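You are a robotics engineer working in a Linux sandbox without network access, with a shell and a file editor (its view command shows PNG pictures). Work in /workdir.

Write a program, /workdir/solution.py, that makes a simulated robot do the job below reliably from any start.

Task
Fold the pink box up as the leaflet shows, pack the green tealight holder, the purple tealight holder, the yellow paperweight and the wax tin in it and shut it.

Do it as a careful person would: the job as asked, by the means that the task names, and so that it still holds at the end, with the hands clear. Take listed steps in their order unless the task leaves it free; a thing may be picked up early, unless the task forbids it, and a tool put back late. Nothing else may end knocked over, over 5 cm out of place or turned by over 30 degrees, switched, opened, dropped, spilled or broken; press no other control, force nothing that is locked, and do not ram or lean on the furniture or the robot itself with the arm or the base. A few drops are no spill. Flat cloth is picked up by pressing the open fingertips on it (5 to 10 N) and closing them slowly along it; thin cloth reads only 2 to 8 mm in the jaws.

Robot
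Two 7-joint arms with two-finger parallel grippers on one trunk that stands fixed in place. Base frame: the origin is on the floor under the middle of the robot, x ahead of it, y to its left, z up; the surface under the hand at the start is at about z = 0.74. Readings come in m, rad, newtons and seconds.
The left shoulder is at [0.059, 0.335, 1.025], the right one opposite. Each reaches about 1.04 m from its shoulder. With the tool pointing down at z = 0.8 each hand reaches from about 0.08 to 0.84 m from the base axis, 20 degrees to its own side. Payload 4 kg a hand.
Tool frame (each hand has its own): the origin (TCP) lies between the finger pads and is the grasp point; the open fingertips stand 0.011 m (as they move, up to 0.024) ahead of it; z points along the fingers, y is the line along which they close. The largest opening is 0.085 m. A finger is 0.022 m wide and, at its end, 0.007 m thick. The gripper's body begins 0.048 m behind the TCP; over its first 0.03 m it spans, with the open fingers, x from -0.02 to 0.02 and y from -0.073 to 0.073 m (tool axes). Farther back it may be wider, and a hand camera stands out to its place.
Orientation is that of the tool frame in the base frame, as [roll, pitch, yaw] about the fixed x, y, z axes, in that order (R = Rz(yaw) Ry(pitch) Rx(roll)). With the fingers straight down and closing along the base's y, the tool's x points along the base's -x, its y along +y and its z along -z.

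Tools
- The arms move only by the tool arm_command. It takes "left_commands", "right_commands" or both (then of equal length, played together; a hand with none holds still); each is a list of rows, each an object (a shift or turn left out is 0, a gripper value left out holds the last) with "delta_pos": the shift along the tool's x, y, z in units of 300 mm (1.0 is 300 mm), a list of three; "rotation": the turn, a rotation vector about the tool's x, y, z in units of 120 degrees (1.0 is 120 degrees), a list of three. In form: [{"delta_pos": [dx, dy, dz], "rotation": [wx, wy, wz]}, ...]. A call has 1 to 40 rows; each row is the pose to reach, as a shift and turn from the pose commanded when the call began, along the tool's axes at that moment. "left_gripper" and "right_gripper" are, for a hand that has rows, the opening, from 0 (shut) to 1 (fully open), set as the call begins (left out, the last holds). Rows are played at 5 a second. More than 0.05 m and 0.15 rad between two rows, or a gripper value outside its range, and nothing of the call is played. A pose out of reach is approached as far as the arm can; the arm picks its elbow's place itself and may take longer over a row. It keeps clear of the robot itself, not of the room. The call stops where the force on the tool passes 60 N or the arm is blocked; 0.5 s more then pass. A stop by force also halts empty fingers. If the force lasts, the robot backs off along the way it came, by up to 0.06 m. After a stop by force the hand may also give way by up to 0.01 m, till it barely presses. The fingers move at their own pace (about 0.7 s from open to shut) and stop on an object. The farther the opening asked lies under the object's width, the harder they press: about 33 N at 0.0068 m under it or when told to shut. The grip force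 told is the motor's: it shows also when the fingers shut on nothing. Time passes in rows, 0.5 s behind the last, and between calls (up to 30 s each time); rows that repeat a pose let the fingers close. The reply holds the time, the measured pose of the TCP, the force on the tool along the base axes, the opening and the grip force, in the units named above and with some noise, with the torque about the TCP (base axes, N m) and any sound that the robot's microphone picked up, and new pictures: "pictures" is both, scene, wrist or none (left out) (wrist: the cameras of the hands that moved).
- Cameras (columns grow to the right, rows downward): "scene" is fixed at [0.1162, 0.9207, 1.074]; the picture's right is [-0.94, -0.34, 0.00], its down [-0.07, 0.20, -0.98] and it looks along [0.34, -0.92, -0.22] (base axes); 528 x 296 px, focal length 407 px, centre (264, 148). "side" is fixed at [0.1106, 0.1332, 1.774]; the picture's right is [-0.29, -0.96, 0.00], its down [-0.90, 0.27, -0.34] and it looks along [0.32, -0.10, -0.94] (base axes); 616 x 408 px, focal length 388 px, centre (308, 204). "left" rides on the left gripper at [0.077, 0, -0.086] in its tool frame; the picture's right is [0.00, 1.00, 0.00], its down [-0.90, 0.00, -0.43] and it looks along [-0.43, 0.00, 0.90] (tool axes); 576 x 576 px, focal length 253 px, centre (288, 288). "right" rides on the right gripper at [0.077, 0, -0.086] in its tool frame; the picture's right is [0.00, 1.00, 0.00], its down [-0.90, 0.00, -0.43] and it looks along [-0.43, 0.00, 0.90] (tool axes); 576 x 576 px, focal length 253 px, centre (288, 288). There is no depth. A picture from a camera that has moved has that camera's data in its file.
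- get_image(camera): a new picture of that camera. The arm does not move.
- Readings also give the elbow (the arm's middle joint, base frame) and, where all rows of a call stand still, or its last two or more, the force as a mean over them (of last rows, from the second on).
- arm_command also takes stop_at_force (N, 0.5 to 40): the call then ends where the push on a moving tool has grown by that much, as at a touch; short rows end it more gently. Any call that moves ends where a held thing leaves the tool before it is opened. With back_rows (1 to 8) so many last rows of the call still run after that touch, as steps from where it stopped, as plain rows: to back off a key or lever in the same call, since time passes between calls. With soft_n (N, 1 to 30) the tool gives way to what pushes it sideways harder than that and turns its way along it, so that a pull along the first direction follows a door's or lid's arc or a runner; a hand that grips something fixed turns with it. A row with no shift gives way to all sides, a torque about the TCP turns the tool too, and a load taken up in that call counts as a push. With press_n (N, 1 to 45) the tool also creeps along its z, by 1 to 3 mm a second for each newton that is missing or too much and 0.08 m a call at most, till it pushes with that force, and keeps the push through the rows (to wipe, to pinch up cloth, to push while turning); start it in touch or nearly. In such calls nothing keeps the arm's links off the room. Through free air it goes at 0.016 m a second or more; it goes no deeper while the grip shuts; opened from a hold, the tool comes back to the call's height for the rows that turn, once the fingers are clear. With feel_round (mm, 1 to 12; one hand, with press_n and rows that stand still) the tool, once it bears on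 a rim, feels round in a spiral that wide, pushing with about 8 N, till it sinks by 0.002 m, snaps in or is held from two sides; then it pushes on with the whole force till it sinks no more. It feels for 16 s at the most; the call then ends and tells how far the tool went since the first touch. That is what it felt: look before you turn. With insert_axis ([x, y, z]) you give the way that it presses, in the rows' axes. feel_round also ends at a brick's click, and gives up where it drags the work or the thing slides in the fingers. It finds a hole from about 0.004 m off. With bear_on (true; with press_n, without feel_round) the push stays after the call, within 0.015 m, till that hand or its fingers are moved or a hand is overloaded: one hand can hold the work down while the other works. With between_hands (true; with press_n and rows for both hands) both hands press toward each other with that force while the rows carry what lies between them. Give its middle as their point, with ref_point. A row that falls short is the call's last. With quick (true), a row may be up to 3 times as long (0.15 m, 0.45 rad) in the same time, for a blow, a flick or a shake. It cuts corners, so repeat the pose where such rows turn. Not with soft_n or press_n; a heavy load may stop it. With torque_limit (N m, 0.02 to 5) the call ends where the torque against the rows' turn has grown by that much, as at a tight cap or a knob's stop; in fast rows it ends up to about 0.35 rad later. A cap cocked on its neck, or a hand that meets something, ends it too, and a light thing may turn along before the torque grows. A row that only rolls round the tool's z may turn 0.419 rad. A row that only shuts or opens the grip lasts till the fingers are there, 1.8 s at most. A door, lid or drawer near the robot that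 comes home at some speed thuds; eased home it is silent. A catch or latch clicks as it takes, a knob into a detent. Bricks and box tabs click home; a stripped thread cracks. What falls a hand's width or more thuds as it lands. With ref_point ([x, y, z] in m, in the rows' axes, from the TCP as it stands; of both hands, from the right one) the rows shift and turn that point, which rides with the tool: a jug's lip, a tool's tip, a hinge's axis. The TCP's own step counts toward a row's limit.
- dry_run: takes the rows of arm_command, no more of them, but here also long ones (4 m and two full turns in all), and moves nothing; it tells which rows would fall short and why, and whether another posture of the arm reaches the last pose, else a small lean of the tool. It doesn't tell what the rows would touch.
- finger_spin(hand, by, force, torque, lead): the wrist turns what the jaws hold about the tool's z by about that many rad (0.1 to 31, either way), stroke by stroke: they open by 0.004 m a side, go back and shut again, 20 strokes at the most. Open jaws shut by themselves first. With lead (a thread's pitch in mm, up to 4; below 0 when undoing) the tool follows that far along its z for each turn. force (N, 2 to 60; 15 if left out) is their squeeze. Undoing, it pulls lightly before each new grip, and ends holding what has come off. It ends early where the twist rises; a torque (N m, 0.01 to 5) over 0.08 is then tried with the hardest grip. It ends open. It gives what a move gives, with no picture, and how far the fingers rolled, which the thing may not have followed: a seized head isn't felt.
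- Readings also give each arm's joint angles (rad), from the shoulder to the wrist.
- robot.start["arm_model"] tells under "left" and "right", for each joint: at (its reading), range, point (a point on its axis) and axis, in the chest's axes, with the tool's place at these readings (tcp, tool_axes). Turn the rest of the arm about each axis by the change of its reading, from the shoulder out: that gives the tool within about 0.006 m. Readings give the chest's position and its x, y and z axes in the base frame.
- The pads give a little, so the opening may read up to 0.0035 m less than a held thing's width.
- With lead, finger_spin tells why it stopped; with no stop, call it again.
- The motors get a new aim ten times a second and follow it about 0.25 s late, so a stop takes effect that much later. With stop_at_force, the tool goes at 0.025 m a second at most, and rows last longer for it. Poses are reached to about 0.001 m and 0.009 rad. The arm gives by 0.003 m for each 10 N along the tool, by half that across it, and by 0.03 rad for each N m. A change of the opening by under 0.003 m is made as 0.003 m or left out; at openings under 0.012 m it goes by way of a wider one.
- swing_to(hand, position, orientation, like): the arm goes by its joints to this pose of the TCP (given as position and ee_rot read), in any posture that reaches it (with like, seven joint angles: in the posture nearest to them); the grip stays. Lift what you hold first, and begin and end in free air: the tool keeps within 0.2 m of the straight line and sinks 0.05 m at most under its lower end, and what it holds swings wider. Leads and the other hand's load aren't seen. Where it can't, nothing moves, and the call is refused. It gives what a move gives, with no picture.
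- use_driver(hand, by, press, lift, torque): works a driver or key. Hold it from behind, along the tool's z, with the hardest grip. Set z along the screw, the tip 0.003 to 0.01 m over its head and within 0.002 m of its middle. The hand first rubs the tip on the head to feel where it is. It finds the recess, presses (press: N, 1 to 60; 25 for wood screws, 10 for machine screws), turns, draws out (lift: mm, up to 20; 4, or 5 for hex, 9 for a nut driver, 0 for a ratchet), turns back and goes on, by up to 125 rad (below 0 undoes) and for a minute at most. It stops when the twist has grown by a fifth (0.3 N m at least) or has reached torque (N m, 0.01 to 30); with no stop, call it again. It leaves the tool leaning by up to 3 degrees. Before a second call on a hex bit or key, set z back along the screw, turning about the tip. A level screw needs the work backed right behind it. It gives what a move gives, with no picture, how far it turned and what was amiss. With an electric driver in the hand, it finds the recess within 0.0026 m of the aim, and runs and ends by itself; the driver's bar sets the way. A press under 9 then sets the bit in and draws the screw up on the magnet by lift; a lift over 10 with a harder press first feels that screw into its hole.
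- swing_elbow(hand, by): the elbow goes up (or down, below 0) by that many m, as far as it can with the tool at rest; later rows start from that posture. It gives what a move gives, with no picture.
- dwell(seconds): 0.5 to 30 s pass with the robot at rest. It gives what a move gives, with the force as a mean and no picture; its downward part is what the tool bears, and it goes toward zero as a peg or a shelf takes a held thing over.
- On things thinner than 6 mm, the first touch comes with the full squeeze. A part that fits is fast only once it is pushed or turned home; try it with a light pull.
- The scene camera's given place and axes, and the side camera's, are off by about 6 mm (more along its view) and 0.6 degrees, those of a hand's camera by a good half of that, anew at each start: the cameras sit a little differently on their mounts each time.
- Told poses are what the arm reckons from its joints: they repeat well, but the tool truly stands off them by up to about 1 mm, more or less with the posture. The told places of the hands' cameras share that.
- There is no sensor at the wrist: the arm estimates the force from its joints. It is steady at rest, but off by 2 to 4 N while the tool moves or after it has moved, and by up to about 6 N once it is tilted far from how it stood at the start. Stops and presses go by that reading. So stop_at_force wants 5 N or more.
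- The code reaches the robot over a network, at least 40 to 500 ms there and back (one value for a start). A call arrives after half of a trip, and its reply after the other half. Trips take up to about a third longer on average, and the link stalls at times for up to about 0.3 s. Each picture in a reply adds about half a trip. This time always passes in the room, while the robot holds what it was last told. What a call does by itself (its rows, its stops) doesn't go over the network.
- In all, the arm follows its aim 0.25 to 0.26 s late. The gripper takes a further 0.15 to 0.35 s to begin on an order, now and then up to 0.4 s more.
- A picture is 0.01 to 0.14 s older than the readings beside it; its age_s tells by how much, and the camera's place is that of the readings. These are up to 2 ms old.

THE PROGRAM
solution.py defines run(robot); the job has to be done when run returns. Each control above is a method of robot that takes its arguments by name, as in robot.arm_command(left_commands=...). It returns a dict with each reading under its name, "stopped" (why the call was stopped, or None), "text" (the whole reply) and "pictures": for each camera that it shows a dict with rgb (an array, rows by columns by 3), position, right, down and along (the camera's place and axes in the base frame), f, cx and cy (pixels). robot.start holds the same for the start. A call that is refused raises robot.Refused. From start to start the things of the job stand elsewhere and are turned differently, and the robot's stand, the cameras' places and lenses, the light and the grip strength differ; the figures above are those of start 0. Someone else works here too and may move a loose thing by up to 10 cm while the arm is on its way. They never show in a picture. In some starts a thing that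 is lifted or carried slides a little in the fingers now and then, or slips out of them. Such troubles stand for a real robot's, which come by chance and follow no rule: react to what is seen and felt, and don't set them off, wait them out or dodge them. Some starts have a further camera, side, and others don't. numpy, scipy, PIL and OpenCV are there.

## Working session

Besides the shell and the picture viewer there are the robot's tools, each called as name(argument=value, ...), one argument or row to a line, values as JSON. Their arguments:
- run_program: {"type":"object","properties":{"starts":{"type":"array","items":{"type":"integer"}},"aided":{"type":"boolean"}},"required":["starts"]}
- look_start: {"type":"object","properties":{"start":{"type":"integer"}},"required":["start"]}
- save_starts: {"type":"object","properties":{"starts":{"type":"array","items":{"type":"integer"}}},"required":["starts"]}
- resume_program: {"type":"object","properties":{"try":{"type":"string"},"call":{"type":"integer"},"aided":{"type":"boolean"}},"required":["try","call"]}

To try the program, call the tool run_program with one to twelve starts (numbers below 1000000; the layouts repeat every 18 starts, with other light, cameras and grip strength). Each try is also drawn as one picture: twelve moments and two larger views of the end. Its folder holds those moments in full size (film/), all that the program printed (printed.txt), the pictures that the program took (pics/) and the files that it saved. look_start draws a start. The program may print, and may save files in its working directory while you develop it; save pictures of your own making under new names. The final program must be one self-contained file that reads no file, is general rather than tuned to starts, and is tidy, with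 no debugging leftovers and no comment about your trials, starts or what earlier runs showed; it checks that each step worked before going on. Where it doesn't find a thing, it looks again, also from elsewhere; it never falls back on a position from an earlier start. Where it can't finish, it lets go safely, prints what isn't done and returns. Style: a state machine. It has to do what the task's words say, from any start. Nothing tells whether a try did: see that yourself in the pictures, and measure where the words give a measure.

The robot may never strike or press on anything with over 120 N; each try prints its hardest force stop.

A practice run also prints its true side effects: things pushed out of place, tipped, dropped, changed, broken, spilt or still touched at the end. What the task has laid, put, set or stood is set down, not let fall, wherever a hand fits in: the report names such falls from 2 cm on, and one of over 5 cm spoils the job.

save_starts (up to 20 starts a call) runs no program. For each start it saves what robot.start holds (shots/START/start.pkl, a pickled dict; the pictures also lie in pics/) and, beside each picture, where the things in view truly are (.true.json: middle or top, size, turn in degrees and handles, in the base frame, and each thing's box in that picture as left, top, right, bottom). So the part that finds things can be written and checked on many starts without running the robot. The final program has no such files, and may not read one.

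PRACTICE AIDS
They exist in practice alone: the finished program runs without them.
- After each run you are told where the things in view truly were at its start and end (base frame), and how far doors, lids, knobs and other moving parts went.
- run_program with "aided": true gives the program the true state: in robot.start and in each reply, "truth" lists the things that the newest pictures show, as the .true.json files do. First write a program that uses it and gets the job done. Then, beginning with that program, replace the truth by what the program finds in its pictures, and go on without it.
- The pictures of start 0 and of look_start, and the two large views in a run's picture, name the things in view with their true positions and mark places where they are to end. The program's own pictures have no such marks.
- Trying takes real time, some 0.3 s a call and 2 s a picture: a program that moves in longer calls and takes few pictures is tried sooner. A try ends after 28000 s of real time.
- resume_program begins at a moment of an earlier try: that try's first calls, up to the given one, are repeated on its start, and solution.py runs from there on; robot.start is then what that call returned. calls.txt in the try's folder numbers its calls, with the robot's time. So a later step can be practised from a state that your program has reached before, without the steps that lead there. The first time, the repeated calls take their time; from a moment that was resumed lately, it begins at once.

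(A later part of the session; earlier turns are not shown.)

```bash
cd /workdir; cp dev/bak11/solution.py solution.py; cat runs/051_start5/log.txt | cut -c1-220
```

```text
#1 pic left Ls=89 Rs=89 LF=90 RF=90 LB=87 RB=87 top=88 [0.429, 0.031, 0.742] -74.0 0
#2 pic right Ls=89 Rs=89 LF=90 RF=90 LB=87 RB=87 top=88 [0.429, 0.031, 0.742] -74.0 0
#3 t=466 lift:324<retreat:904<restore:1620 | l1 [-252.5   73.7  190.8] F[2 0 0] g0.0 q[-31  21 -48 106  18  60 -83] | r1 [246.2 -28.1 190.7] F[0 1 0] g0.0 q[-22  33 -58  97  30  67 -56]
      Ls=89 Rs=89 LF=90 RF=90 LB=87 RB=87 top=88 [0.429, 0.031, 0.742] -74.0 0
#4 t=467 go_home:332<retreat:905<restore:1620 | l3 [-255.1   73.3  190.4] F[2 0 2] g0.0 q[-32  22 -49 106  19  61 -77] | r3 [255.4 -72.9 190.4] F[0 1 2] g0.0 q[-28  27 -60 105  26  63 -57]
      Ls=89 Rs=89 LF=90 RF=90 LB=87 RB=87 top=88 [0.429, 0.031, 0.742] -74.0 0
#5 t=476 swing_to left q[-38  25 -59 107  25  62  85]
      Ls=89 Rs=89 LF=90 RF=90 LB=87 RB=87 top=88 [0.429, 0.031, 0.742] -74.0 0
#6 t=479 circle:382<travel:371<approach:868 | l9 [ 4.5 35.6 90.4] F[ 1 -1  0] g0.0 q[  4  41 -50 107  54  43  79]
      Ls=89 Rs=89 LF=90 RF=90 LB=87 RB=87 fw=89 top=88 in=91 [0.429, 0.031, 0.742] -74.0 0
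#7 pic left Ls=89 Rs=89 LF=90 RF=90 LB=87 RB=87 fw=89 top=88 in=91 [0.429, 0.031, 0.742] -74.0 0
   V match  [2.  1.2] 0.5 sup(166, 0) 
#8 t=481 approach:871<hold:888<xp:1659 | l1 [ 3.8 35.5 90.4] F[ 0 -1 -1] g0.0 q[  5  41 -50 107  54  43  79]
      Ls=89 Rs=89 LF=90 RF=90 LB=87 RB=87 fw=89 top=88 in=91 [0.429, 0.031, 0.742] -74.0 0
#9 t=482 bear:878<hold:889<xp:1659 | l2 [ 4.  36.  11.4] F[2 0 1] g0.0 q[ 11  47 -40 110  67  33  67]
      Ls=89 Rs=89 LF=90 RF=90 LB=87 RB=87 fw=89 top=88 in=91 [0.429, 0.031, 0.742] -74.0 0
#10 t=485 bear:880<hold:889<xp:1659 | l7 [ 4.2 35.8  4.5] F[ 3  3 26] g0.0 q[ 12  47 -37 112  72  30  62]
      Ls=89 Rs=89 LF=90 RF=90 LB=87 RB=87 fw=89 top=88 in=91 [0.429, 0.031, 0.741] -74.0 0
#11 t=486 bear:885<hold:889<xp:1659 | l4 [ 4.2 35.7  4.4] F[-4  5 47] g0.0 q[ 13  47 -36 112  73  29  61]
      Ls=89 Rs=89 LF=90 RF=90 LB=87 RB=87 fw=89 top=88 in=91 [0.429, 0.031, 0.741] -74.0 0
#12 t=494 swing_to right q[-26  26 -57 105  24  63  72]
      Ls=89 Rs=89 LF=90 RF=90 LB=87 RB=87 fw=89 top=88 in=91 [0.429, 0.03, 0.741] -74.0 0
#13 t=497 circle:382<travel:371<approach:868 | r12 [140.2 204.2  89.3] F[0 1 1] g0.0 q[ 14  65 -39  42  35  81  68]
      Ls=89 Rs=89 LF=90 RF=90 LB=87 RB=87 fw=89 top=88 in=91 [0.429, 0.03, 0.741] -74.0 0
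#14 pic right Ls=89 Rs=89 LF=90 RF=90 LB=87 RB=87 fw=89 top=88 in=91 [0.429, 0.03, 0.741] -74.0 0
   V match  [-1.   1.2] 0.4 sup(100, 0) 
#15 t=499 approach:871<xp:1660<dev_run:1627 | r1 [140.4 203.9  89.8] F[-1  1  0] g0.0 q[ 14  65 -39  42  35  81  68]
      Ls=89 Rs=89 LF=90 RF=90 LB=87 RB=87 fw=89 top=88 in=91 [0.429, 0.03, 0.741] -74.0 0
#16 t=501 sound:983<find_edge:989<xp:1661 | r4 [140.4 204.3   4.7] F[0 0 1] g0.0 q[ 13  70 -39  47  38  72  65]
      Ls=89 Rs=89 LF=90 RF=90 LB=87 RB=87 fw=89 top=88 in=91 [0.429, 0.03, 0.741] -74.0 0
#17 t=503 sound:984<find_edge:989<xp:1661 | r4 [140.  204.   -0.5] F[ 2 -2  6] g0.0 q[ 13  71 -39  47  39  72  65]
      Ls=89 Rs=89 LF=90 RF=90 LB=87 RB=87 fw=89 top=88 in=91 [0.429, 0.03, 0.741] -74.0 0
#18 t=504 find_edge:993<xp:1661<dev_run:1627 | r5 [133.4 204.5  -0.2] F[6 0 4] g0.0 q[ 14  71 -39  47  39  72  64]
      Ls=89 Rs=89 LF=90 RF=90 LB=87 RB=87 fw=89 top=88 in=91 [0.429, 0.03, 0.741] -74.0 0
#19 t=506 xp:1663<dev_run:1627<run:1684 | r2 [133.2 204.5  -0.1] F[10 -1  3] g0.0 q[ 14  71 -38  46  39  72  64]
      Ls=89 Rs=89 LF=90 RF=90 LB=87 RB=87 fw=89 top=88 in=91 [0.429, 0.03, 0.741] -73.0 0
#20 t=510 xp:1665<dev_run:1627<run:1684 | r12 [131.8 204.1  11. ] F[ 8  3 -1] g0.0 q[ 14  70 -39  47  38  73  64]
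      Ls=89 Rs=89 LF=90 RF=90 LB=87 RB=87 fw=89 top=88 in=91 bw=4 Rw=2 [0.428, 0.03, 0.741] -73.0 0
   push [-6.9 -1.   2.1]
#21 t=512 xp:1665<dev_run:1627<run:1684 | r9 [130.5 200.4  31.6] F[6 2 0] g0.0 q[ 14  68 -39  47  37  74  64]
      Ls=89 Rs=89 LF=90 RF=90 LB=87 RB=87 fw=89 top=88 in=91 bw=9 Rw=4 [0.428, 0.03, 0.741] -73.0 0
   push [-5.5 -1.4  2.3]
#22 t=515 xp:1665<dev_run:1627<run:1684 | r10 [129.6 186.6  63.6] F[ 5  2 -2] g0.0 q[ 13  64 -39  50  36  76  63]
      Ls=89 Rs=89 LF=90 RF=90 LB=87 RB=87 fw=89 top=88 in=91 bw=19 Rw=7 [0.428, 0.03, 0.741] -73.0 0
   push [-4.5 -0.9  2.4]
#23 t=518 xp:1665<dev_run:1627<run:1684 | r10 [124.4 156.6 101.1] F[-3  2  0] g0.0 q[ 11  58 -41  58  35  75  61]
      Ls=89 Rs=89 LF=90 RF=90 LB=87 RB=87 fw=89 top=88 in=92 bw=7 Rw=7 [0.428, 0.03, 0.741] -73.0 0
   push [0.9 0.2 0. ]
#24 t=520 xp:1666<dev_run:1627<run:1684 | r7 [127.5 194.4  48.4] F[0 1 1] g0.0 q[ 14  66 -39  48  36  75  64]
      Ls=89 Rs=89 LF=90 RF=90 LB=87 RB=87 fw=89 top=88 in=92 bw=7 [0.427, 0.03, 0.741] -73.0 0
#25 t=521 xp:1667<dev_run:1627<run:1684 | r1 [140.5 197.8  40.2] F[-1 -1  0] g0.0 q[ 12  67 -40  48  38  75  65]
      Ls=89 Rs=89 LF=90 RF=90 LB=87 RB=87 fw=89 top=88 in=92 bw=7 [0.427, 0.03, 0.741] -73.0 0
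#26 t=524 xp:1668<dev_run:1627<run:1684 | r6 [134.4 200.7   9.1] F[-1  1  0] g0.0 q[-10  82 -59  48  20  67  89]
      Ls=89 Rs=89 LF=90 RF=90 LB=87 RB=87 fw=89 top=88 in=92 bw=7 [0.427, 0.03, 0.741] -73.0 0
#27 t=526 xp:1669<dev_run:1627<run:1684 | r3 [119.3 201.7   8.2] F[-1  3  0] g0.0 q[ -9  82 -59  49  20  66  88]
      Ls=89 Rs=89 LF=90 RF=90 LB=87 RB=87 fw=89 top=88 in=92 bw=4 [0.427, 0.03, 0.741] -73.0 0
#28 t=529 xp:1670<dev_run:1627<run:1684 | r12 [119.8 165.4  79.5] F[-2  4 -1] g0.0 q[-14  74 -62  61  19  65  83]
      Ls=89 Rs=89 LF=90 RF=90 LB=87 RB=87 fw=89 top=88 in=92 bw=6 [0.427, 0.03, 0.741] -73.0 0
#29 t=532 xp:1670<dev_run:1627<run:1684 | r10 [119.5 107.  109.9] F[-2  1  0] g0.0 q[-21  67 -63  76  18  58  80]
      Ls=89 Rs=89 LF=90 RF=90 LB=87 RB=87 fw=89 top=88 in=92 bw=6 [0.427, 0.03, 0.741] -73.0 0
#30 t=533 xp:1670<dev_run:1627<run:1684 | r3 [119.6  85.8 112. ] F[-1  3  0] g0.0 q[-23  65 -64  81  18  56  79]
      Ls=89 Rs=89 LF=90 RF=90 LB=87 RB=87 fw=89 top=88 in=92 bw=6 [0.427, 0.03, 0.741] -73.0 0
#31 t=535 xp:1670<dev_run:1627<run:1684 | r2 [120.1  69.5 111.5] F[-1  2  1] g0.0 q[-25  65 -64  85  17  54  79]
      Ls=89 Rs=89 LF=90 RF=90 LB=87 RB=87 fw=89 top=88 in=92 bw=6 [0.427, 0.03, 0.741] -73.0 0
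#32 t=538 xp:1671<dev_run:1627<run:1684 | r9 [118.9 194.   37.9] F[-1  0  0] g0.0 q[-10  79 -59  52  19  67  87]
      Ls=89 Rs=89 LF=90 RF=90 LB=87 RB=87 fw=89 top=88 in=92 bw=6 [0.427, 0.029, 0.741] -73.0 0
#33 t=539 xp:1672<dev_run:1627<run:1684 | r1 [144.8 191.6  38.1] F[-4  2 -1] g0.0 q[-12  79 -59  51  19  68  89]
      Ls=89 Rs=89 LF=90 RF=90 LB=87 RB=87 fw=89 top=88 in=92 bw=6 [0.427, 0.029, 0.741] -73.0 0
#34 t=542 xp:1673<dev_run:1627<run:1684 | r5 [158.5 191.9 167.2] F[0 0 1] g0.0 q[ 12  59 -43  40  36  89  69]
      Ls=89 Rs=89 LF=90 RF=90 LB=87 RB=87 fw=89 top=88 in=92 bw=6 [0.427, 0.029, 0.741] -73.0 0
#35 t=545 xp:1675<dev_run:1627<run:1684 | r7 [ 48.9 133.4  74.6] F[-2  2 -1] g0.0 q[ 10  59 -46  66  32  65  56]
      Ls=89 Rs=89 LF=90 RF=90 LB=87 RB=87 fw=89 top=88 in=92 bw=6 lid=-3 [0.427, 0.029, 0.741] -73.0 0
#36 t=548 xp:1676<dev_run:1627<run:1684 | r14 [ 48.  165.9   5.3] F[-1 -1  2] g0.0 q[ 12  68 -43  59  34  62  59]
      Ls=89 Rs=89 LF=90 RF=90 LB=87 RB=87 fw=89 top=88 in=92 bw=2 lid=-2 [0.427, 0.029, 0.741] -73.0 0
#37 t=552 xp:1677<dev_run:1627<run:1684 | r12 [ 48.8 136.3  72.7] F[-1  2  0] g0.0 q[ 10  60 -47  65  33  65  56]
      Ls=89 Rs=89 LF=90 RF=90 LB=87 RB=87 fw=89 top=88 in=92 bw=6 lid=-2 [0.427, 0.029, 0.741] -73.0 0
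#38 t=554 xp:1678<dev_run:1627<run:1684 | r3 [ 49.2 134.4 162.9] F[-1  1  0] g0.0 q[ 10  54 -48  58  29  76  58]
      Ls=89 Rs=89 LF=90 RF=90 LB=87 RB=87 fw=89 top=88 in=92 bw=6 lid=-2 [0.427, 0.029, 0.741] -73.0 0
#39 t=556 let_go:896<xp:1679<dev_run:1627 | l5 [ 7.1 33.1  9.8] F[ 1  0 -1] g0.0 q[ 12  47 -38 112  71  30  63]
      Ls=89 Rs=89 LF=90 RF=90 LB=87 RB=87 fw=89 top=88 in=92 bw=6 lid=-2 [0.427, 0.029, 0.741] -73.0 0
#40 t=558 lift:324<retreat:904<xp:1679 | l3 [  7.4  33.  100.3] F[ 2 -1  0] g0.0 q[  4  39 -50 108  55  41  78] | r3 [ 49.  134.2 163.8] F[-2  0  1] g0.0 q[ 10  54 -48  58  29  76  58]
      Ls=89 Rs=89 LF=90 RF=90 LB=87 RB=87 fw=89 top=88 in=92 bw=6 lid=-2 [0.427, 0.029, 0.741] -73.0 0
#41 t=562 go_home:332<retreat:905<xp:1679 | l14 [-253.6   75.2  191.7] F[1 1 1] g0.0 q[-37  24 -56 107  22  61  81] | r14 [253.9 -74.7 190.1] F[-3  2  0] g0.0 q[-26  26 -56 105  23  62  60]
      Ls=89 Rs=89 LF=90 RF=90 LB=87 RB=87 fw=89 top=88 in=92 bw=6 lid=-2 [0.427, 0.029, 0.741] -73.0 0
#42 t=565 circle:382<travel:371<xp:1680 | r11 [ 48.6 133.7 164. ] F[ 1 -1  1] g0.0 q[ 10  54 -50  58  30  76  57]
      Ls=89 Rs=89 LF=90 RF=90 LB=87 RB=87 fw=89 top=88 in=92 bw=6 lid=-2 [0.427, 0.029, 0.741] -73.0 0
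#43 t=567 xp:1680<dev_run:1627<run:1684 | r3 [ 48.1 133.   74. ] F[-1  1 -1] g0.0 q[ 10  59 -46  65  32  65  56]
      Ls=89 Rs=89 LF=90 RF=90 LB=87 RB=87 fw=89 top=88 in=92 bw=6 lid=-2 [0.427, 0.029, 0.741] -73.0 0
#44 t=570 xp:1681<dev_run:1627<run:1684 | r14 [ 48.2 165.3   4.9] F[-1 -1  1] g0.0 q[ 12  68 -44  59  34  62  59]
      Ls=89 Rs=89 LF=90 RF=90 LB=87 RB=87 fw=89 top=88 in=92 bw=6 [0.428, 0.029, 0.748] -73.0 6
#45 t=574 xp:1682<dev_run:1627<run:1684 | r12 [ 49.  135.9  72.1] F[-2  3 -1] g0.0 q[ 10  60 -47  65  33  65  56]
      Ls=89 Rs=89 LF=90 RF=90 LB=87 RB=87 fw=89 top=88 in=92 bw=6 [0.427, 0.029, 0.741] -73.0 0
#46 t=576 xp:1683<dev_run:1627<run:1684 | r3 [ 49.  133.3 164.7] F[-1  0  0] g0.0 q[ 10  54 -49  58  29  76  58]
      Ls=89 Rs=89 LF=90 RF=90 LB=87 RB=87 fw=89 top=88 in=92 bw=6 [0.427, 0.029, 0.741] -73.0 0
```

```bash
cd /workdir; cat dev/p1.py dev/p2a.py
```

```text
"""Fold the pink box, pack four things in it and shut it.

Lengths are in millimetres, angles in degrees and forces in newtons. The box frame has its
origin on the table under the middle of the box's floor, x to the right and y toward the lid.
"""
import re
from collections import namedtuple
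from contextlib import suppress
from functools import lru_cache, partial
from itertools import product

import cv2
import numpy as np
from scipy.ndimage import map_coordinates, median_filter
from scipy.optimize import least_squares
from scipy.spatial.distance import cdist
from scipy.spatial.transform import Rotation

HANDS = ('left', 'right')
UP = np.array([0., 0., 1.])
WIDEST = 85.3           # opening of the fingers
HALF_FINGER = 11.       # half the width of a finger
HALF_TIP = 4.2          # half the thickness of two shut fingertips
CAMERA = (77, 0, -86)   # in the tool's frame
UPPER_ARM, FOREARM = 421., 314.
ARM_RADIUS = 62.
SENSES = {'left': (-1, 1, 1, 1, 1, 1, -1), 'right': (1, 1, -1, 1, -1, 1, 1)}   # of the joints' readings
ELBOWS = (25, 5, 45, -15)       # how far an elbow may be swung outward from straight up, the usual first
NEAREST, REACH = 275., 712.     # from a shoulder to its wrist, with a margin
JOINT_GIVE = np.array([.9, 1.4, 1., .8, .5, 1.5, .5]) * 1e-6    # rad per N mm
TOOL_GIVE = .22         # mm per N
MOST_LAG = 36.          # an arm that lags farther behind its aim counts as blocked
TABLE = 740.
HOVER = TABLE + 130     # height of the TCP over a place of work


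class Trouble(Exception):
    """A step did not work."""


# ---------------------------------------------------------------- geometry

def cos_sin(degrees):
    return np.cos(np.radians(degrees)), np.sin(np.radians(degrees))


def heading(degrees):
    return np.array([*cos_sin(degrees), 0.])


def bearing(vector):
    return np.degrees(np.arctan2(vector[1], vector[0]))


def wrap(degrees):
    return (degrees + 180) % 360 - 180


def unit(vector):
    return np.asarray(vector, float) / np.linalg.norm(vector)


def turn(axis, degrees):
    return cv2.Rodrigues(unit(axis) * np.radians(degrees))[0]


def pose(position, axes):
    result = np.eye(4)
    result[:3, :3], result[:3, 3] = axes, position
    return result


def tool_axes(along, camera_side):
    z = unit(along)
    x = unit(camera_side - z * (camera_side @ z))
    return np.column_stack([x, np.cross(z, x), z])


def moved(frame, points):
    return np.asarray(points, float) @ frame[:3, :3].T + frame[:3, 3]


def shifted(frame, offset):
    return pose(frame[:3, 3] + offset, frame[:3, :3])


def raised(frame, height):
    return shifted(frame, height * UP)


def turn_between(a, b):
    return Rotation.from_matrix(a[:3, :3].T @ b[:3, :3]).as_rotvec()


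def blend(a, b, share):
    axes = a[:3, :3] @ Rotation.from_rotvec(turn_between(a, b) * share).as_matrix()
    return pose(a[:3, 3] * (1 - share) + b[:3, 3] * share, axes)


def tilt_to(along):
    """The smallest turn that takes straight down to this direction."""
    axis = np.cross(-UP, along)
    if np.linalg.norm(axis) < 1e-9:
        return np.eye(3)
    return turn(axis, np.degrees(np.arctan2(np.linalg.norm(axis), -along[2])))


def upright(tool):
    """A hand's axes with its lean taken out."""
    return tilt_to(tool[:3, 2]).T @ tool[:3, :3]


def tip_ahead(gap):
    """How far the fingertips stand ahead of the TCP at this opening."""
    return np.sqrt(57.5 ** 2 - (37 - (WIDEST - gap) / 2) ** 2) - 33


def fingertip(point, along, camera_side, gap=0.):
    """The tool pose that has the middle of the fingertips at this point."""
    axes = tool_axes(along, camera_side)
    return pose(point - axes[:, 2] * tip_ahead(gap), axes)


def slant(right=0., back=0.):
    """The way the fingers point when the hand leans by these angles toward x and y."""
    return unit([-np.tan(np.radians(right)), -np.tan(np.radians(back)), -1])


def pitched(camera, lean):
    """The way the fingers point when the hand leans by this angle away from the side of its camera."""
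    c, s = cos_sin(lean)
    return s * heading(camera) - c * UP


@lru_cache
def hand_balls(gap=0.):
    """Middles and radii of balls that make up a hand, in the tool's frame."""
    side, tip = gap / 2, tip_ahead(gap)
    finger = [(5, side + 4, tip - 5, 6), (-5, side + 4, tip - 5, 6), (0, side + 4, tip - 18, 11),
              (0, side + 8, tip - 32, 13), (0, .8 * side + 16, tip - 49, 18), (0, 41 + side / 4, -62, 24)]
    return np.array([(x, sign * y, z, radius) for x, y, z, radius in finger for sign in (1, -1)] + [
        (0, 0, -95, 42), (77, 0, -100, 30), (0, 0, -150, 48), (0, 0, -200, 48), (0, 0, -250, 50), (0, 0, -300, 60)])


def clearance(tool, points, gap=0.):
    """The room between a hand and these points."""
    balls = hand_balls(gap)
    return np.min(cdist(moved(tool, balls[:, :3]), points) - balls[:, 3:])


def other(hand):
    return HANDS[hand == 'left']


# ---------------------------------------------------------------- arms

class Arms:
    """Moves the two hands and keeps track of what they were told."""

    def __init__(self, robot):
        self.robot = robot
        self.now = dict(robot.start)
        self.model = robot.start['arm_model']
        self.chest = pose(np.array(self.now['chest position']) * 1000, np.array(self.now['chest axes']).T)
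        self.aim = {hand: self.pose(hand) for hand in HANDS}
        self.homes = {'left': [430, 260, 1000], 'right': [430, -260, 1000]}
        self.elbows = dict.fromkeys(HANDS, ELBOWS[0])
        self.clicks = 0

    def pose(self, hand):
        axes = Rotation.from_euler('xyz', self.now[hand + '_ee_rot']).as_matrix()
        return pose(np.array(self.now[hand + '_position']) * 1000, axes)

    def gap(self, hand):
        return self.now[hand + '_opening'] * 1000

    def tip(self, hand):
        return moved(self.pose(hand), [0, 0, tip_ahead(self.gap(hand))])

    def shoulder(self, hand):
        return moved(self.chest, np.array(self.model[hand]['point'][1]) * 1000)

    def wrist(self, hand, tool):
        model = self.model[hand]
        return tool[:3, 3] - tool[:3, 2] * 1000 * np.linalg.norm(np.subtract(model['tcp'], model['point'][5]))

    def spare_reach(self, hand, tool):
        span = np.linalg.norm(self.wrist(hand, tool) - self.shoulder(hand))
        return min(REACH - span, span - NEAREST)

    def links(self, hand, tool):
        """Where the shoulder, the elbow and the wrist are meant to be with the hand at this pose."""
        shoulder, wrist = self.shoulder(hand), self.wrist(hand, tool)
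        axis, span = unit(wrist - shoulder), np.clip(np.linalg.norm(wrist - shoulder), 200, UPPER_ARM + FOREARM - 2)
        along = (UPPER_ARM ** 2 - FOREARM ** 2 + span ** 2) / (2 * span)
        aside = turn(axis, self.elbows[hand] * (-1 if hand == 'left' else 1)) @ unit(UP - axis * axis[2])
        return shoulder, shoulder + along * axis + np.sqrt(UPPER_ARM ** 2 - along ** 2) * aside, wrist

    def posture(self, hand, tool):
        """The joint angles that go with these links. The last one is the wrist's roll."""
        frame, joints = self.chest[:3, :3], []
        for link in (*np.diff(self.links(hand, tool), axis=0), tool[:3, 2]):
            local = unit(link) @ frame
            joints += [bearing(local), np.degrees(np.arccos(np.clip(local[2], -1, 1)))]
            frame = frame @ turn(UP, joints[-2]) @ turn([0, 1, 0], joints[-1])
        return np.array([*joints, -bearing(-tool[:3, 0] @ frame)])

    def roll(self, hand):
        return np.degrees(self.now[hand + '_joint angles'][6]) * SENSES[hand][6]

    def balls(self, hand, tool):
        """Middles and radii of balls that make up an arm and its hand."""
        shoulder, elbow, wrist = self.links(hand, tool)
        middles = [*np.linspace(shoulder, elbow, 7), *np.linspace(elbow, wrist, 6), *moved(tool, hand_balls()[:, :3])]
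        return np.column_stack([middles, [ARM_RADIUS] * 13 + [*hand_balls()[:, 3]]])

    def margin(self, *phases):
        """How far the hands' poses, and those over them, stay from the arms' limits and from each other. 25 is ample."""
        margins = []
        for phase in phases:
            bodies = []
            for hand, tools in phase.items():
                tools = [raised(tool, z) for tool in tools for z in (0, max(HOVER - tool[2, 3], 0))]
                *_, pitches, rolls = np.transpose([self.posture(hand, tool) for tool in tools])
                margins += [min(self.spare_reach(hand, tool) for tool in tools) + 20, 165 - max(abs(rolls)),
                            2 * min(pitches) - 15, 240 - 2 * max(pitches)]
                bodies.append(np.vstack([self.balls(hand, tool) for tool in tools]))
            for a, b in zip(bodies, bodies[1:]):
                margins.append(np.min(cdist(a[:, :3], b[:, :3]) - a[:, 3:] - b[:, 3]))
        return 25 - np.linalg.norm(np.minimum(np.array(margins) - 25, 0))

    def choose(self, plan, *options, hands=HANDS):
        """The first combination of the options whose plan, a list of phases, has the best margin. Sets the elbows for it."""
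        best = -np.inf, None, None
        for choice in product(*options):
            phases = list(plan(*choice))
            for elbows in product(ELBOWS, repeat=len(hands)):
                if best[0] < 24:
                    self.elbows = {**self.elbows, **dict(zip(hands, elbows))}
                    best = max(best, (round(self.margin(*phases)), choice, self.elbows), key=lambda entry: entry[0])
        _, choice, self.elbows = best
        return choice

    def compliance(self, hand):
        """How far the fingertips give to a force, in the present posture."""
        model, chain, tip = self.model[hand], self.chest, self.tip(hand)
        changes = np.degrees(np.subtract(self.now[hand + '_joint angles'], model['at']))
        result = TOOL_GIVE * np.eye(3)
        for point, axis, change, give in zip(np.array(model['point']) * 1000, model['axis'], changes, JOINT_GIVE):
            lever = np.cross(chain[:3, :3] @ axis, tip - moved(chain, point))
            result += give * np.outer(lever, lever)
            spin = turn(axis, change)
            chain = chain @ pose(point - spin @ point, spin)
        return result

    def pushing(self, hand, tool, force):
        """The pose to command so that the hand, stopped at this one, pushes with this force."""
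        lag = self.compliance(hand) @ force
        return shifted(tool, lag / max(np.linalg.norm(lag) / MOST_LAG, 1))

    def push(self, hand):
        """The force that the hand exerts, from how far it lags behind its aim."""
        return np.linalg.solve(self.compliance(hand), self.aim[hand][:3, 3] - self.pose(hand)[:3, 3])

    def take(self, reply):
        self.now.update(reply)
        self.clicks += sum(line.count('click') for line in reply['text'].splitlines() if line.startswith('heard'))

    def rows(self, paths, step):
        """Equally long lists of poses through the waypoints, within the limits of a row."""
        count = max(len(path) for path in paths.values())
        paths = {hand: [self.aim[hand]] + path + path[-1:] * (count - len(path)) for hand, path in paths.items()}
        rows = {hand: [] for hand in paths}
        for i in range(count):
            parts = max(max(np.linalg.norm(path[i + 1][:3, 3] - path[i][:3, 3]) / step,
                            np.linalg.norm(turn_between(path[i], path[i + 1])) / .14) for path in paths.values())
            parts = max(1, int(np.ceil(parts - 1e-6)))
            for hand, path in paths.items():
                rows[hand] += [blend(path[i], path[i + 1], (k + 1) / parts) for k in range(parts)]
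        return rows

    def move(self, paths, gap=None, step=40., rest=0, carrying=False, **options):
        """Plays the waypoints. Returns why a touch or a lost load ended it early, or None."""
        paths = {hand: path if isinstance(path, list) else [path] for hand, path in paths.items()}
        paths = {hand: path + path[-1:] * rest for hand, path in paths.items()}
        restarts = 0
        while all(paths.values()):
            rows, call = self.rows(paths, step), dict(options)
            for hand in rows:
                call[hand + '_commands'] = [
                    {'delta_pos': ((row[:3, 3] - self.aim[hand][:3, 3]) @ self.aim[hand][:3, :3] / 300).tolist(),
                     'rotation': (np.degrees(turn_between(self.aim[hand], row)) / 120).tolist()}
                    for row in rows[hand][:40]]
                if gap is not None:
                    call[hand + '_gripper'] = float(np.clip(gap / WIDEST, 0, 1))
            before = {hand: np.linalg.norm(self.now[hand + '_force']) for hand in HANDS}
            reply = self.robot.arm_command(**call)
            self.take(reply)
            gap, done, why = None, 40, reply['stopped']
            short = [hand for hand in rows if hand + ' hand out of reach' in reply['text']]
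            self.aim.update({hand: self.pose(hand) if hand in short else rows[hand][:40][-1] for hand in rows})
            if why:
                for hand in HANDS:
                    if hand in rows or np.linalg.norm(self.now[hand + '_force']) < before[hand] / 2:
                        self.aim[hand] = self.pose(hand)
                lost = 'left the tool' in why
                if (lost and carrying) or (not lost and 'stop_at_force' in options):
                    return why
                restarts += 1
                if not lost or restarts > 4:
                    raise Trouble('a move was stopped: ' + why)
                row = re.search(r'in row (\d+)', reply['text'])
                done = min(int(row.group(1)), len(rows[next(iter(rows))])) - 1 if row else 0
            if short:
                raise Trouble('the %s hand does not reach far enough' % short[0])
            paths = {hand: rows[hand][done:] for hand in rows}
        return None

    def grip(self, hand, gap):
        self.move({hand: self.aim[hand]}, gap=gap, rest=3)

    def lift(self, *hands, to):
        """Takes the fingertips straight up to this height, unless they are higher."""
        self.move({hand: raised(self.aim[hand], max(to - self.tip(hand)[2], 0)) for hand in hands})

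    def at_home(self, hand, roll):
        """The upright pose at the hand's own side that has this roll."""
        tool = pose(self.homes[hand], tool_axes(-UP, heading(0)))
        return pose(self.homes[hand], turn(UP, np.clip(roll, -155, 155) - self.posture(hand, tool)[6]) @ tool[:3, :3])

    def go_home(self, *hands):
        self.move({hand: self.straight(hand, self.at_home(hand, self.roll(hand))) for hand in hands})

    def unwind(self, hand, goal):
        """Goes to a pose in free air by the joints, into the posture meant for it; if that is refused, in a line."""
        try:
            self.take(self.robot.swing_to(hand=hand, position=(goal[:3, 3] / 1000).tolist(),
                                          orientation=Rotation.from_matrix(goal[:3, :3]).as_euler('xyz').tolist(),
                                          like=np.radians(self.posture(hand, goal) * SENSES[hand]).tolist()))
            self.aim[hand] = self.pose(hand)
        except self.robot.Refused:
            self.move({hand: self.straight(hand, goal)})

    def swing(self, hand, goal):
        """The turn about the vertical that leads to this attitude the way the wrist allows."""
        change = bearing(upright(goal)[:, 0]) - bearing(upright(self.aim[hand])[:, 0])
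        wanted = self.posture(hand, goal)[6] - self.roll(hand)
        return wanted + wrap(change - wanted)

    def turning(self, hand, goal, places):
        """Poses at these places, each given with the share of the turn to the goal's attitude made by then."""
        swing, start = self.swing(hand, goal), self.aim[hand][:3, 2]
        return [pose(place, tilt_to(unit(start + (goal[:3, 2] - start) * share)) @ turn(UP, swing * share)
                     @ upright(self.aim[hand])) for place, share in places]

    def straight(self, hand, goal):
        """Poses along the straight line to the goal."""
        start = self.aim[hand][:3, 3]
        shares = np.linspace(0, 1, int(abs(self.swing(hand, goal)) / 7.5) + 2)[1:]
        return self.turning(hand, goal, [(start + (goal[:3, 3] - start) * share, share) for share in shares])

    def travel(self, hand, goal, height, gap=None):
        """Goes up to this height, round the other hand and down to a pose in free air. Turns the wrist at home."""
        if self.tip(hand)[2] < height - 5:
            self.lift(hand, to=height)
        roll, elbow = self.posture(hand, goal)[6], self.links(hand, self.aim[hand])[1]
        if abs(roll - self.roll(hand)) > 40 or np.linalg.norm(elbow / 1000 - self.now[hand + '_elbow']) > .04:
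            if np.linalg.norm(self.aim[hand][:3, 3] - self.homes[hand]) > 10:
                self.circle(hand, self.at_home(hand, self.roll(hand)))
            self.unwind(hand, self.at_home(hand, roll))
        self.circle(hand, raised(goal, max(height + tip_ahead(0) - goal[2, 3], 0)), goal, gap=gap)
        self.arrive(hand, goal)

    def circle(self, hand, goal, *onward, gap=None):
        """Goes to the goal on an arc round the other hand."""
        centre, own = moved(self.pose(other(hand)), [0, 0, -60])[:2], 90 if hand == 'left' else -90
        a, b = (np.array([np.linalg.norm(tool[:2, 3] - centre), wrap(bearing(tool[:2, 3] - centre) - own), tool[2, 3]])
                for tool in (self.aim[hand], goal))
        length = np.linalg.norm((b - a) * [1, np.radians(max(a[0], b[0])), 1])
        shares = np.linspace(0, 1, int(max(length / 36, abs(self.swing(hand, goal)) / 7.5)) + 2)[1:]
        places = [[*(centre + radius * heading(own + angle)[:2]), z] for radius, angle, z in a + np.outer(shares, b - a)]
        self.move({hand: self.turning(hand, goal, zip(places, shares)) + list(onward)}, gap=gap)

    def arrive(self, hand, goal):
        """Makes sure that a hand in free air stands where it should."""
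        for _ in range(3):
            now = self.pose(hand)
            if np.linalg.norm(now[:3, 3] - goal[:3, 3]) < 2 and np.linalg.norm(turn_between(now, goal)) < .025:
                return
            self.aim[hand] = now
            self.move({hand: goal}, rest=2)
        raise Trouble('the %s hand does not get where it should' % hand)


# ---------------------------------------------------------------- the box and the things

CARD, HALF_CARD = 3., 1.5
SIDE_HINGE, END_HINGE, EAR_HINGE = 86.6, 71.6, 68.2
WALL, LID, LID_HALF, WING, FLAP = 49.2, 132.8, 82.2, 41., 40.7
LID_SHARE = LID / (WALL + LID)
STRADDLE = 62.          # opening of the hand that shuts the lid
WING_PLACES = (205, 215, 195, 224, 183)     # where along the lid a finger can take a wing
GRIP = 7.               # fingertips over the foot of a thing

# width between the fingers, height, place in the box, radius and corners of the coloured top
Thing = namedtuple('Thing', 'width height slot radius corners')
THINGS = {
    'green tealight holder': Thing(52, 22, (33, 28), 25.7, 36),
    'purple tealight holder': Thing(52, 22, (33, -26), 25.5, 36),
    'yellow paperweight': Thing(48, 18, (-35, -23), 27.2, 6),
    'wax tin': Thing(46, 18, (-35, 31), 19, 36),
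}
LOCKED = {'left side': 89.5, 'right side': 89.5, 'left front ear': 90, 'right front ear': 90,
          'front wall': 90, 'wall top': 86, 'inner wall': 94}
ROLLED = {**LOCKED, 'front wall': 85, 'wall top': 13, 'inner wall': 121}

# name: parent, outline in the flat blank, a point on the crease, the crease's direction
PANELS = {
    'floor': (None, [(86.6, -71.6), (86.6, 71.6), (-86.6, 71.6), (-86.6, -71.6)], (0, 0), (1, 0)),
    'front wall': ('floor', [(87.5, -120.7), (87.5, -71.6), (-87.5, -71.6), (-87.5, -120.7)], (0, -71.6), (-1, 0)),
    'wall top': ('front wall', [(83.6, -127.6), (83.6, -120.7), (-83.6, -120.7), (-83.6, -127.6)],
                 (0, -120.7), (-1, 0)),
    'inner wall': ('wall top', [(80.6, -174), (83.5, -127.6), (-83.5, -127.6), (-80.6, -174)], (0, -127.6), (-1, 0)),
    'back wall': ('floor', [(86.6, 71.6), (86.6, 120.8), (-86.6, 120.8), (-86.6, 71.6)], (0, 71.6), (1, 0)),
    'lid': ('back wall', [(82.2, 120.8), (82.2, 253.6), (-82.2, 253.6), (-82.2, 120.8)], (0, 120.8), (1, 0)),
    'flap': ('lid', [(76.8, 253.6), (65.4, 293.9), (-65.4, 293.9), (-76.8, 253.6)], (0, 253.6), (1, 0)),
    'right tab': ('inner wall', [(62, -177), (64, -174), (33, -174), (35, -177)], (0, -174), (-1, 0)),
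    'right side': ('floor', [(135.3, -68.2), (135.3, 68.2), (86.6, 68.2), (86.6, -68.2)], (86.6, 0), (0, -1)),
    'right front ear': ('right side', [(123.6, -127.9), (133.6, -107.5), (133.6, -68.2), (88.5, -68.2),
                                       (88.5, -127.9)], (0, -68.2), (-1, 0)),
    'right back ear': ('right side', [(133.6, 68.2), (133.6, 104), (123.6, 124.8), (88.5, 124.8), (88.5, 68.2)],
                       (0, 68.2), (1, 0)),
    'right wing': ('lid', [(82.2, 127), (90, 129), (100, 135.5), (111, 149), (122.8, 174), (122.8, 231.5),
                           (82.2, 246.9)], (82.2, 0), (0, -1)),
}
PANELS.update({
    name.replace('right', 'left'): (parent.replace('right', 'left'), [(-x, y) for x, y in outline[::-1]],
                                    (-point[0], point[1]), (axis[0], -axis[1]))
    for name, (parent, outline, point, axis) in PANELS.items() if name.startswith('right')})


def panel_frames(box, creases):
    """For each panel, what takes its points from the flat blank to the folded box."""
    frames = {None: box}
    for name, (parent, _, point, axis) in PANELS.items():
        spin, point = turn([*axis, 0], creases[name]), np.array([*point, HALF_CARD])
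        frames[name] = frames[parent] @ pose(point - spin @ point, spin)
    return np.array([frames[name] for name in PANELS])


def hangs_on(name, panel):
    return name is not None and (name == panel or hangs_on(PANELS[name][0], panel))


def borders(outline):
    """The start, the end and the outward normal of each edge."""
    corners = np.array([(*corner, 0.) for corner in outline])
    return [(a, b, unit(np.cross(b - a, UP))) for a, b in zip(corners, np.roll(corners, -1, axis=0))]


def covers(outline, point):
    return all((point - a) @ normal < 0 for a, _, normal in borders(outline))


def slab(outline):
    """The planes round a panel, as normal, offset and whether it is pink there: faces and creases are, cuts not."""
    return np.array([(*UP, CARD, 1), (*-UP, 0, 1)] + [
        (*normal, a @ normal, any(covers(panel[1], (a + b) / 2 + normal / 3) for panel in PANELS.values()))
        for a, b, normal in borders(outline)])


OUTLINES = [outline for _, outline, _, _ in PANELS.values()]
SLABS = [slab(outline) for outline in OUTLINES]
# Points on the panels, each as the panel's number and the place in the blank; on the rims also the rim's direction
RIMS = np.array([(i, *(a + unit(b - a) * way + z * UP), *unit(b - a))
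                 for i, outline in enumerate(OUTLINES) for a, b, _ in borders(outline)
                 for way in np.arange(4, np.linalg.norm(b - a) - 3, 5) for z in (0, CARD)])
FACES = np.array([(i, x, y, CARD) for x in range(-128, 129, 16) for y in range(-168, 290, 16)
                  for i, outline in enumerate(OUTLINES) if covers(outline, (x, y, 0))])


def rims_on(name):
    """The rims that move with a panel."""
    return RIMS[np.array([hangs_on(panel, name) for panel in PANELS])[RIMS[:, 0].astype(int)]]


def placed(frames, points, ahead=0.):
    """Where points of the blank are in the room, or the points so far ahead of them along their rims."""
    frames = frames[points[:, 0].astype(int)]
    flat = points[:, 1:4] + ahead * points[:, -3:]
    return np.einsum('nij,nj->ni', frames[:, :3, :3], flat) + frames[:, :3, 3]
```

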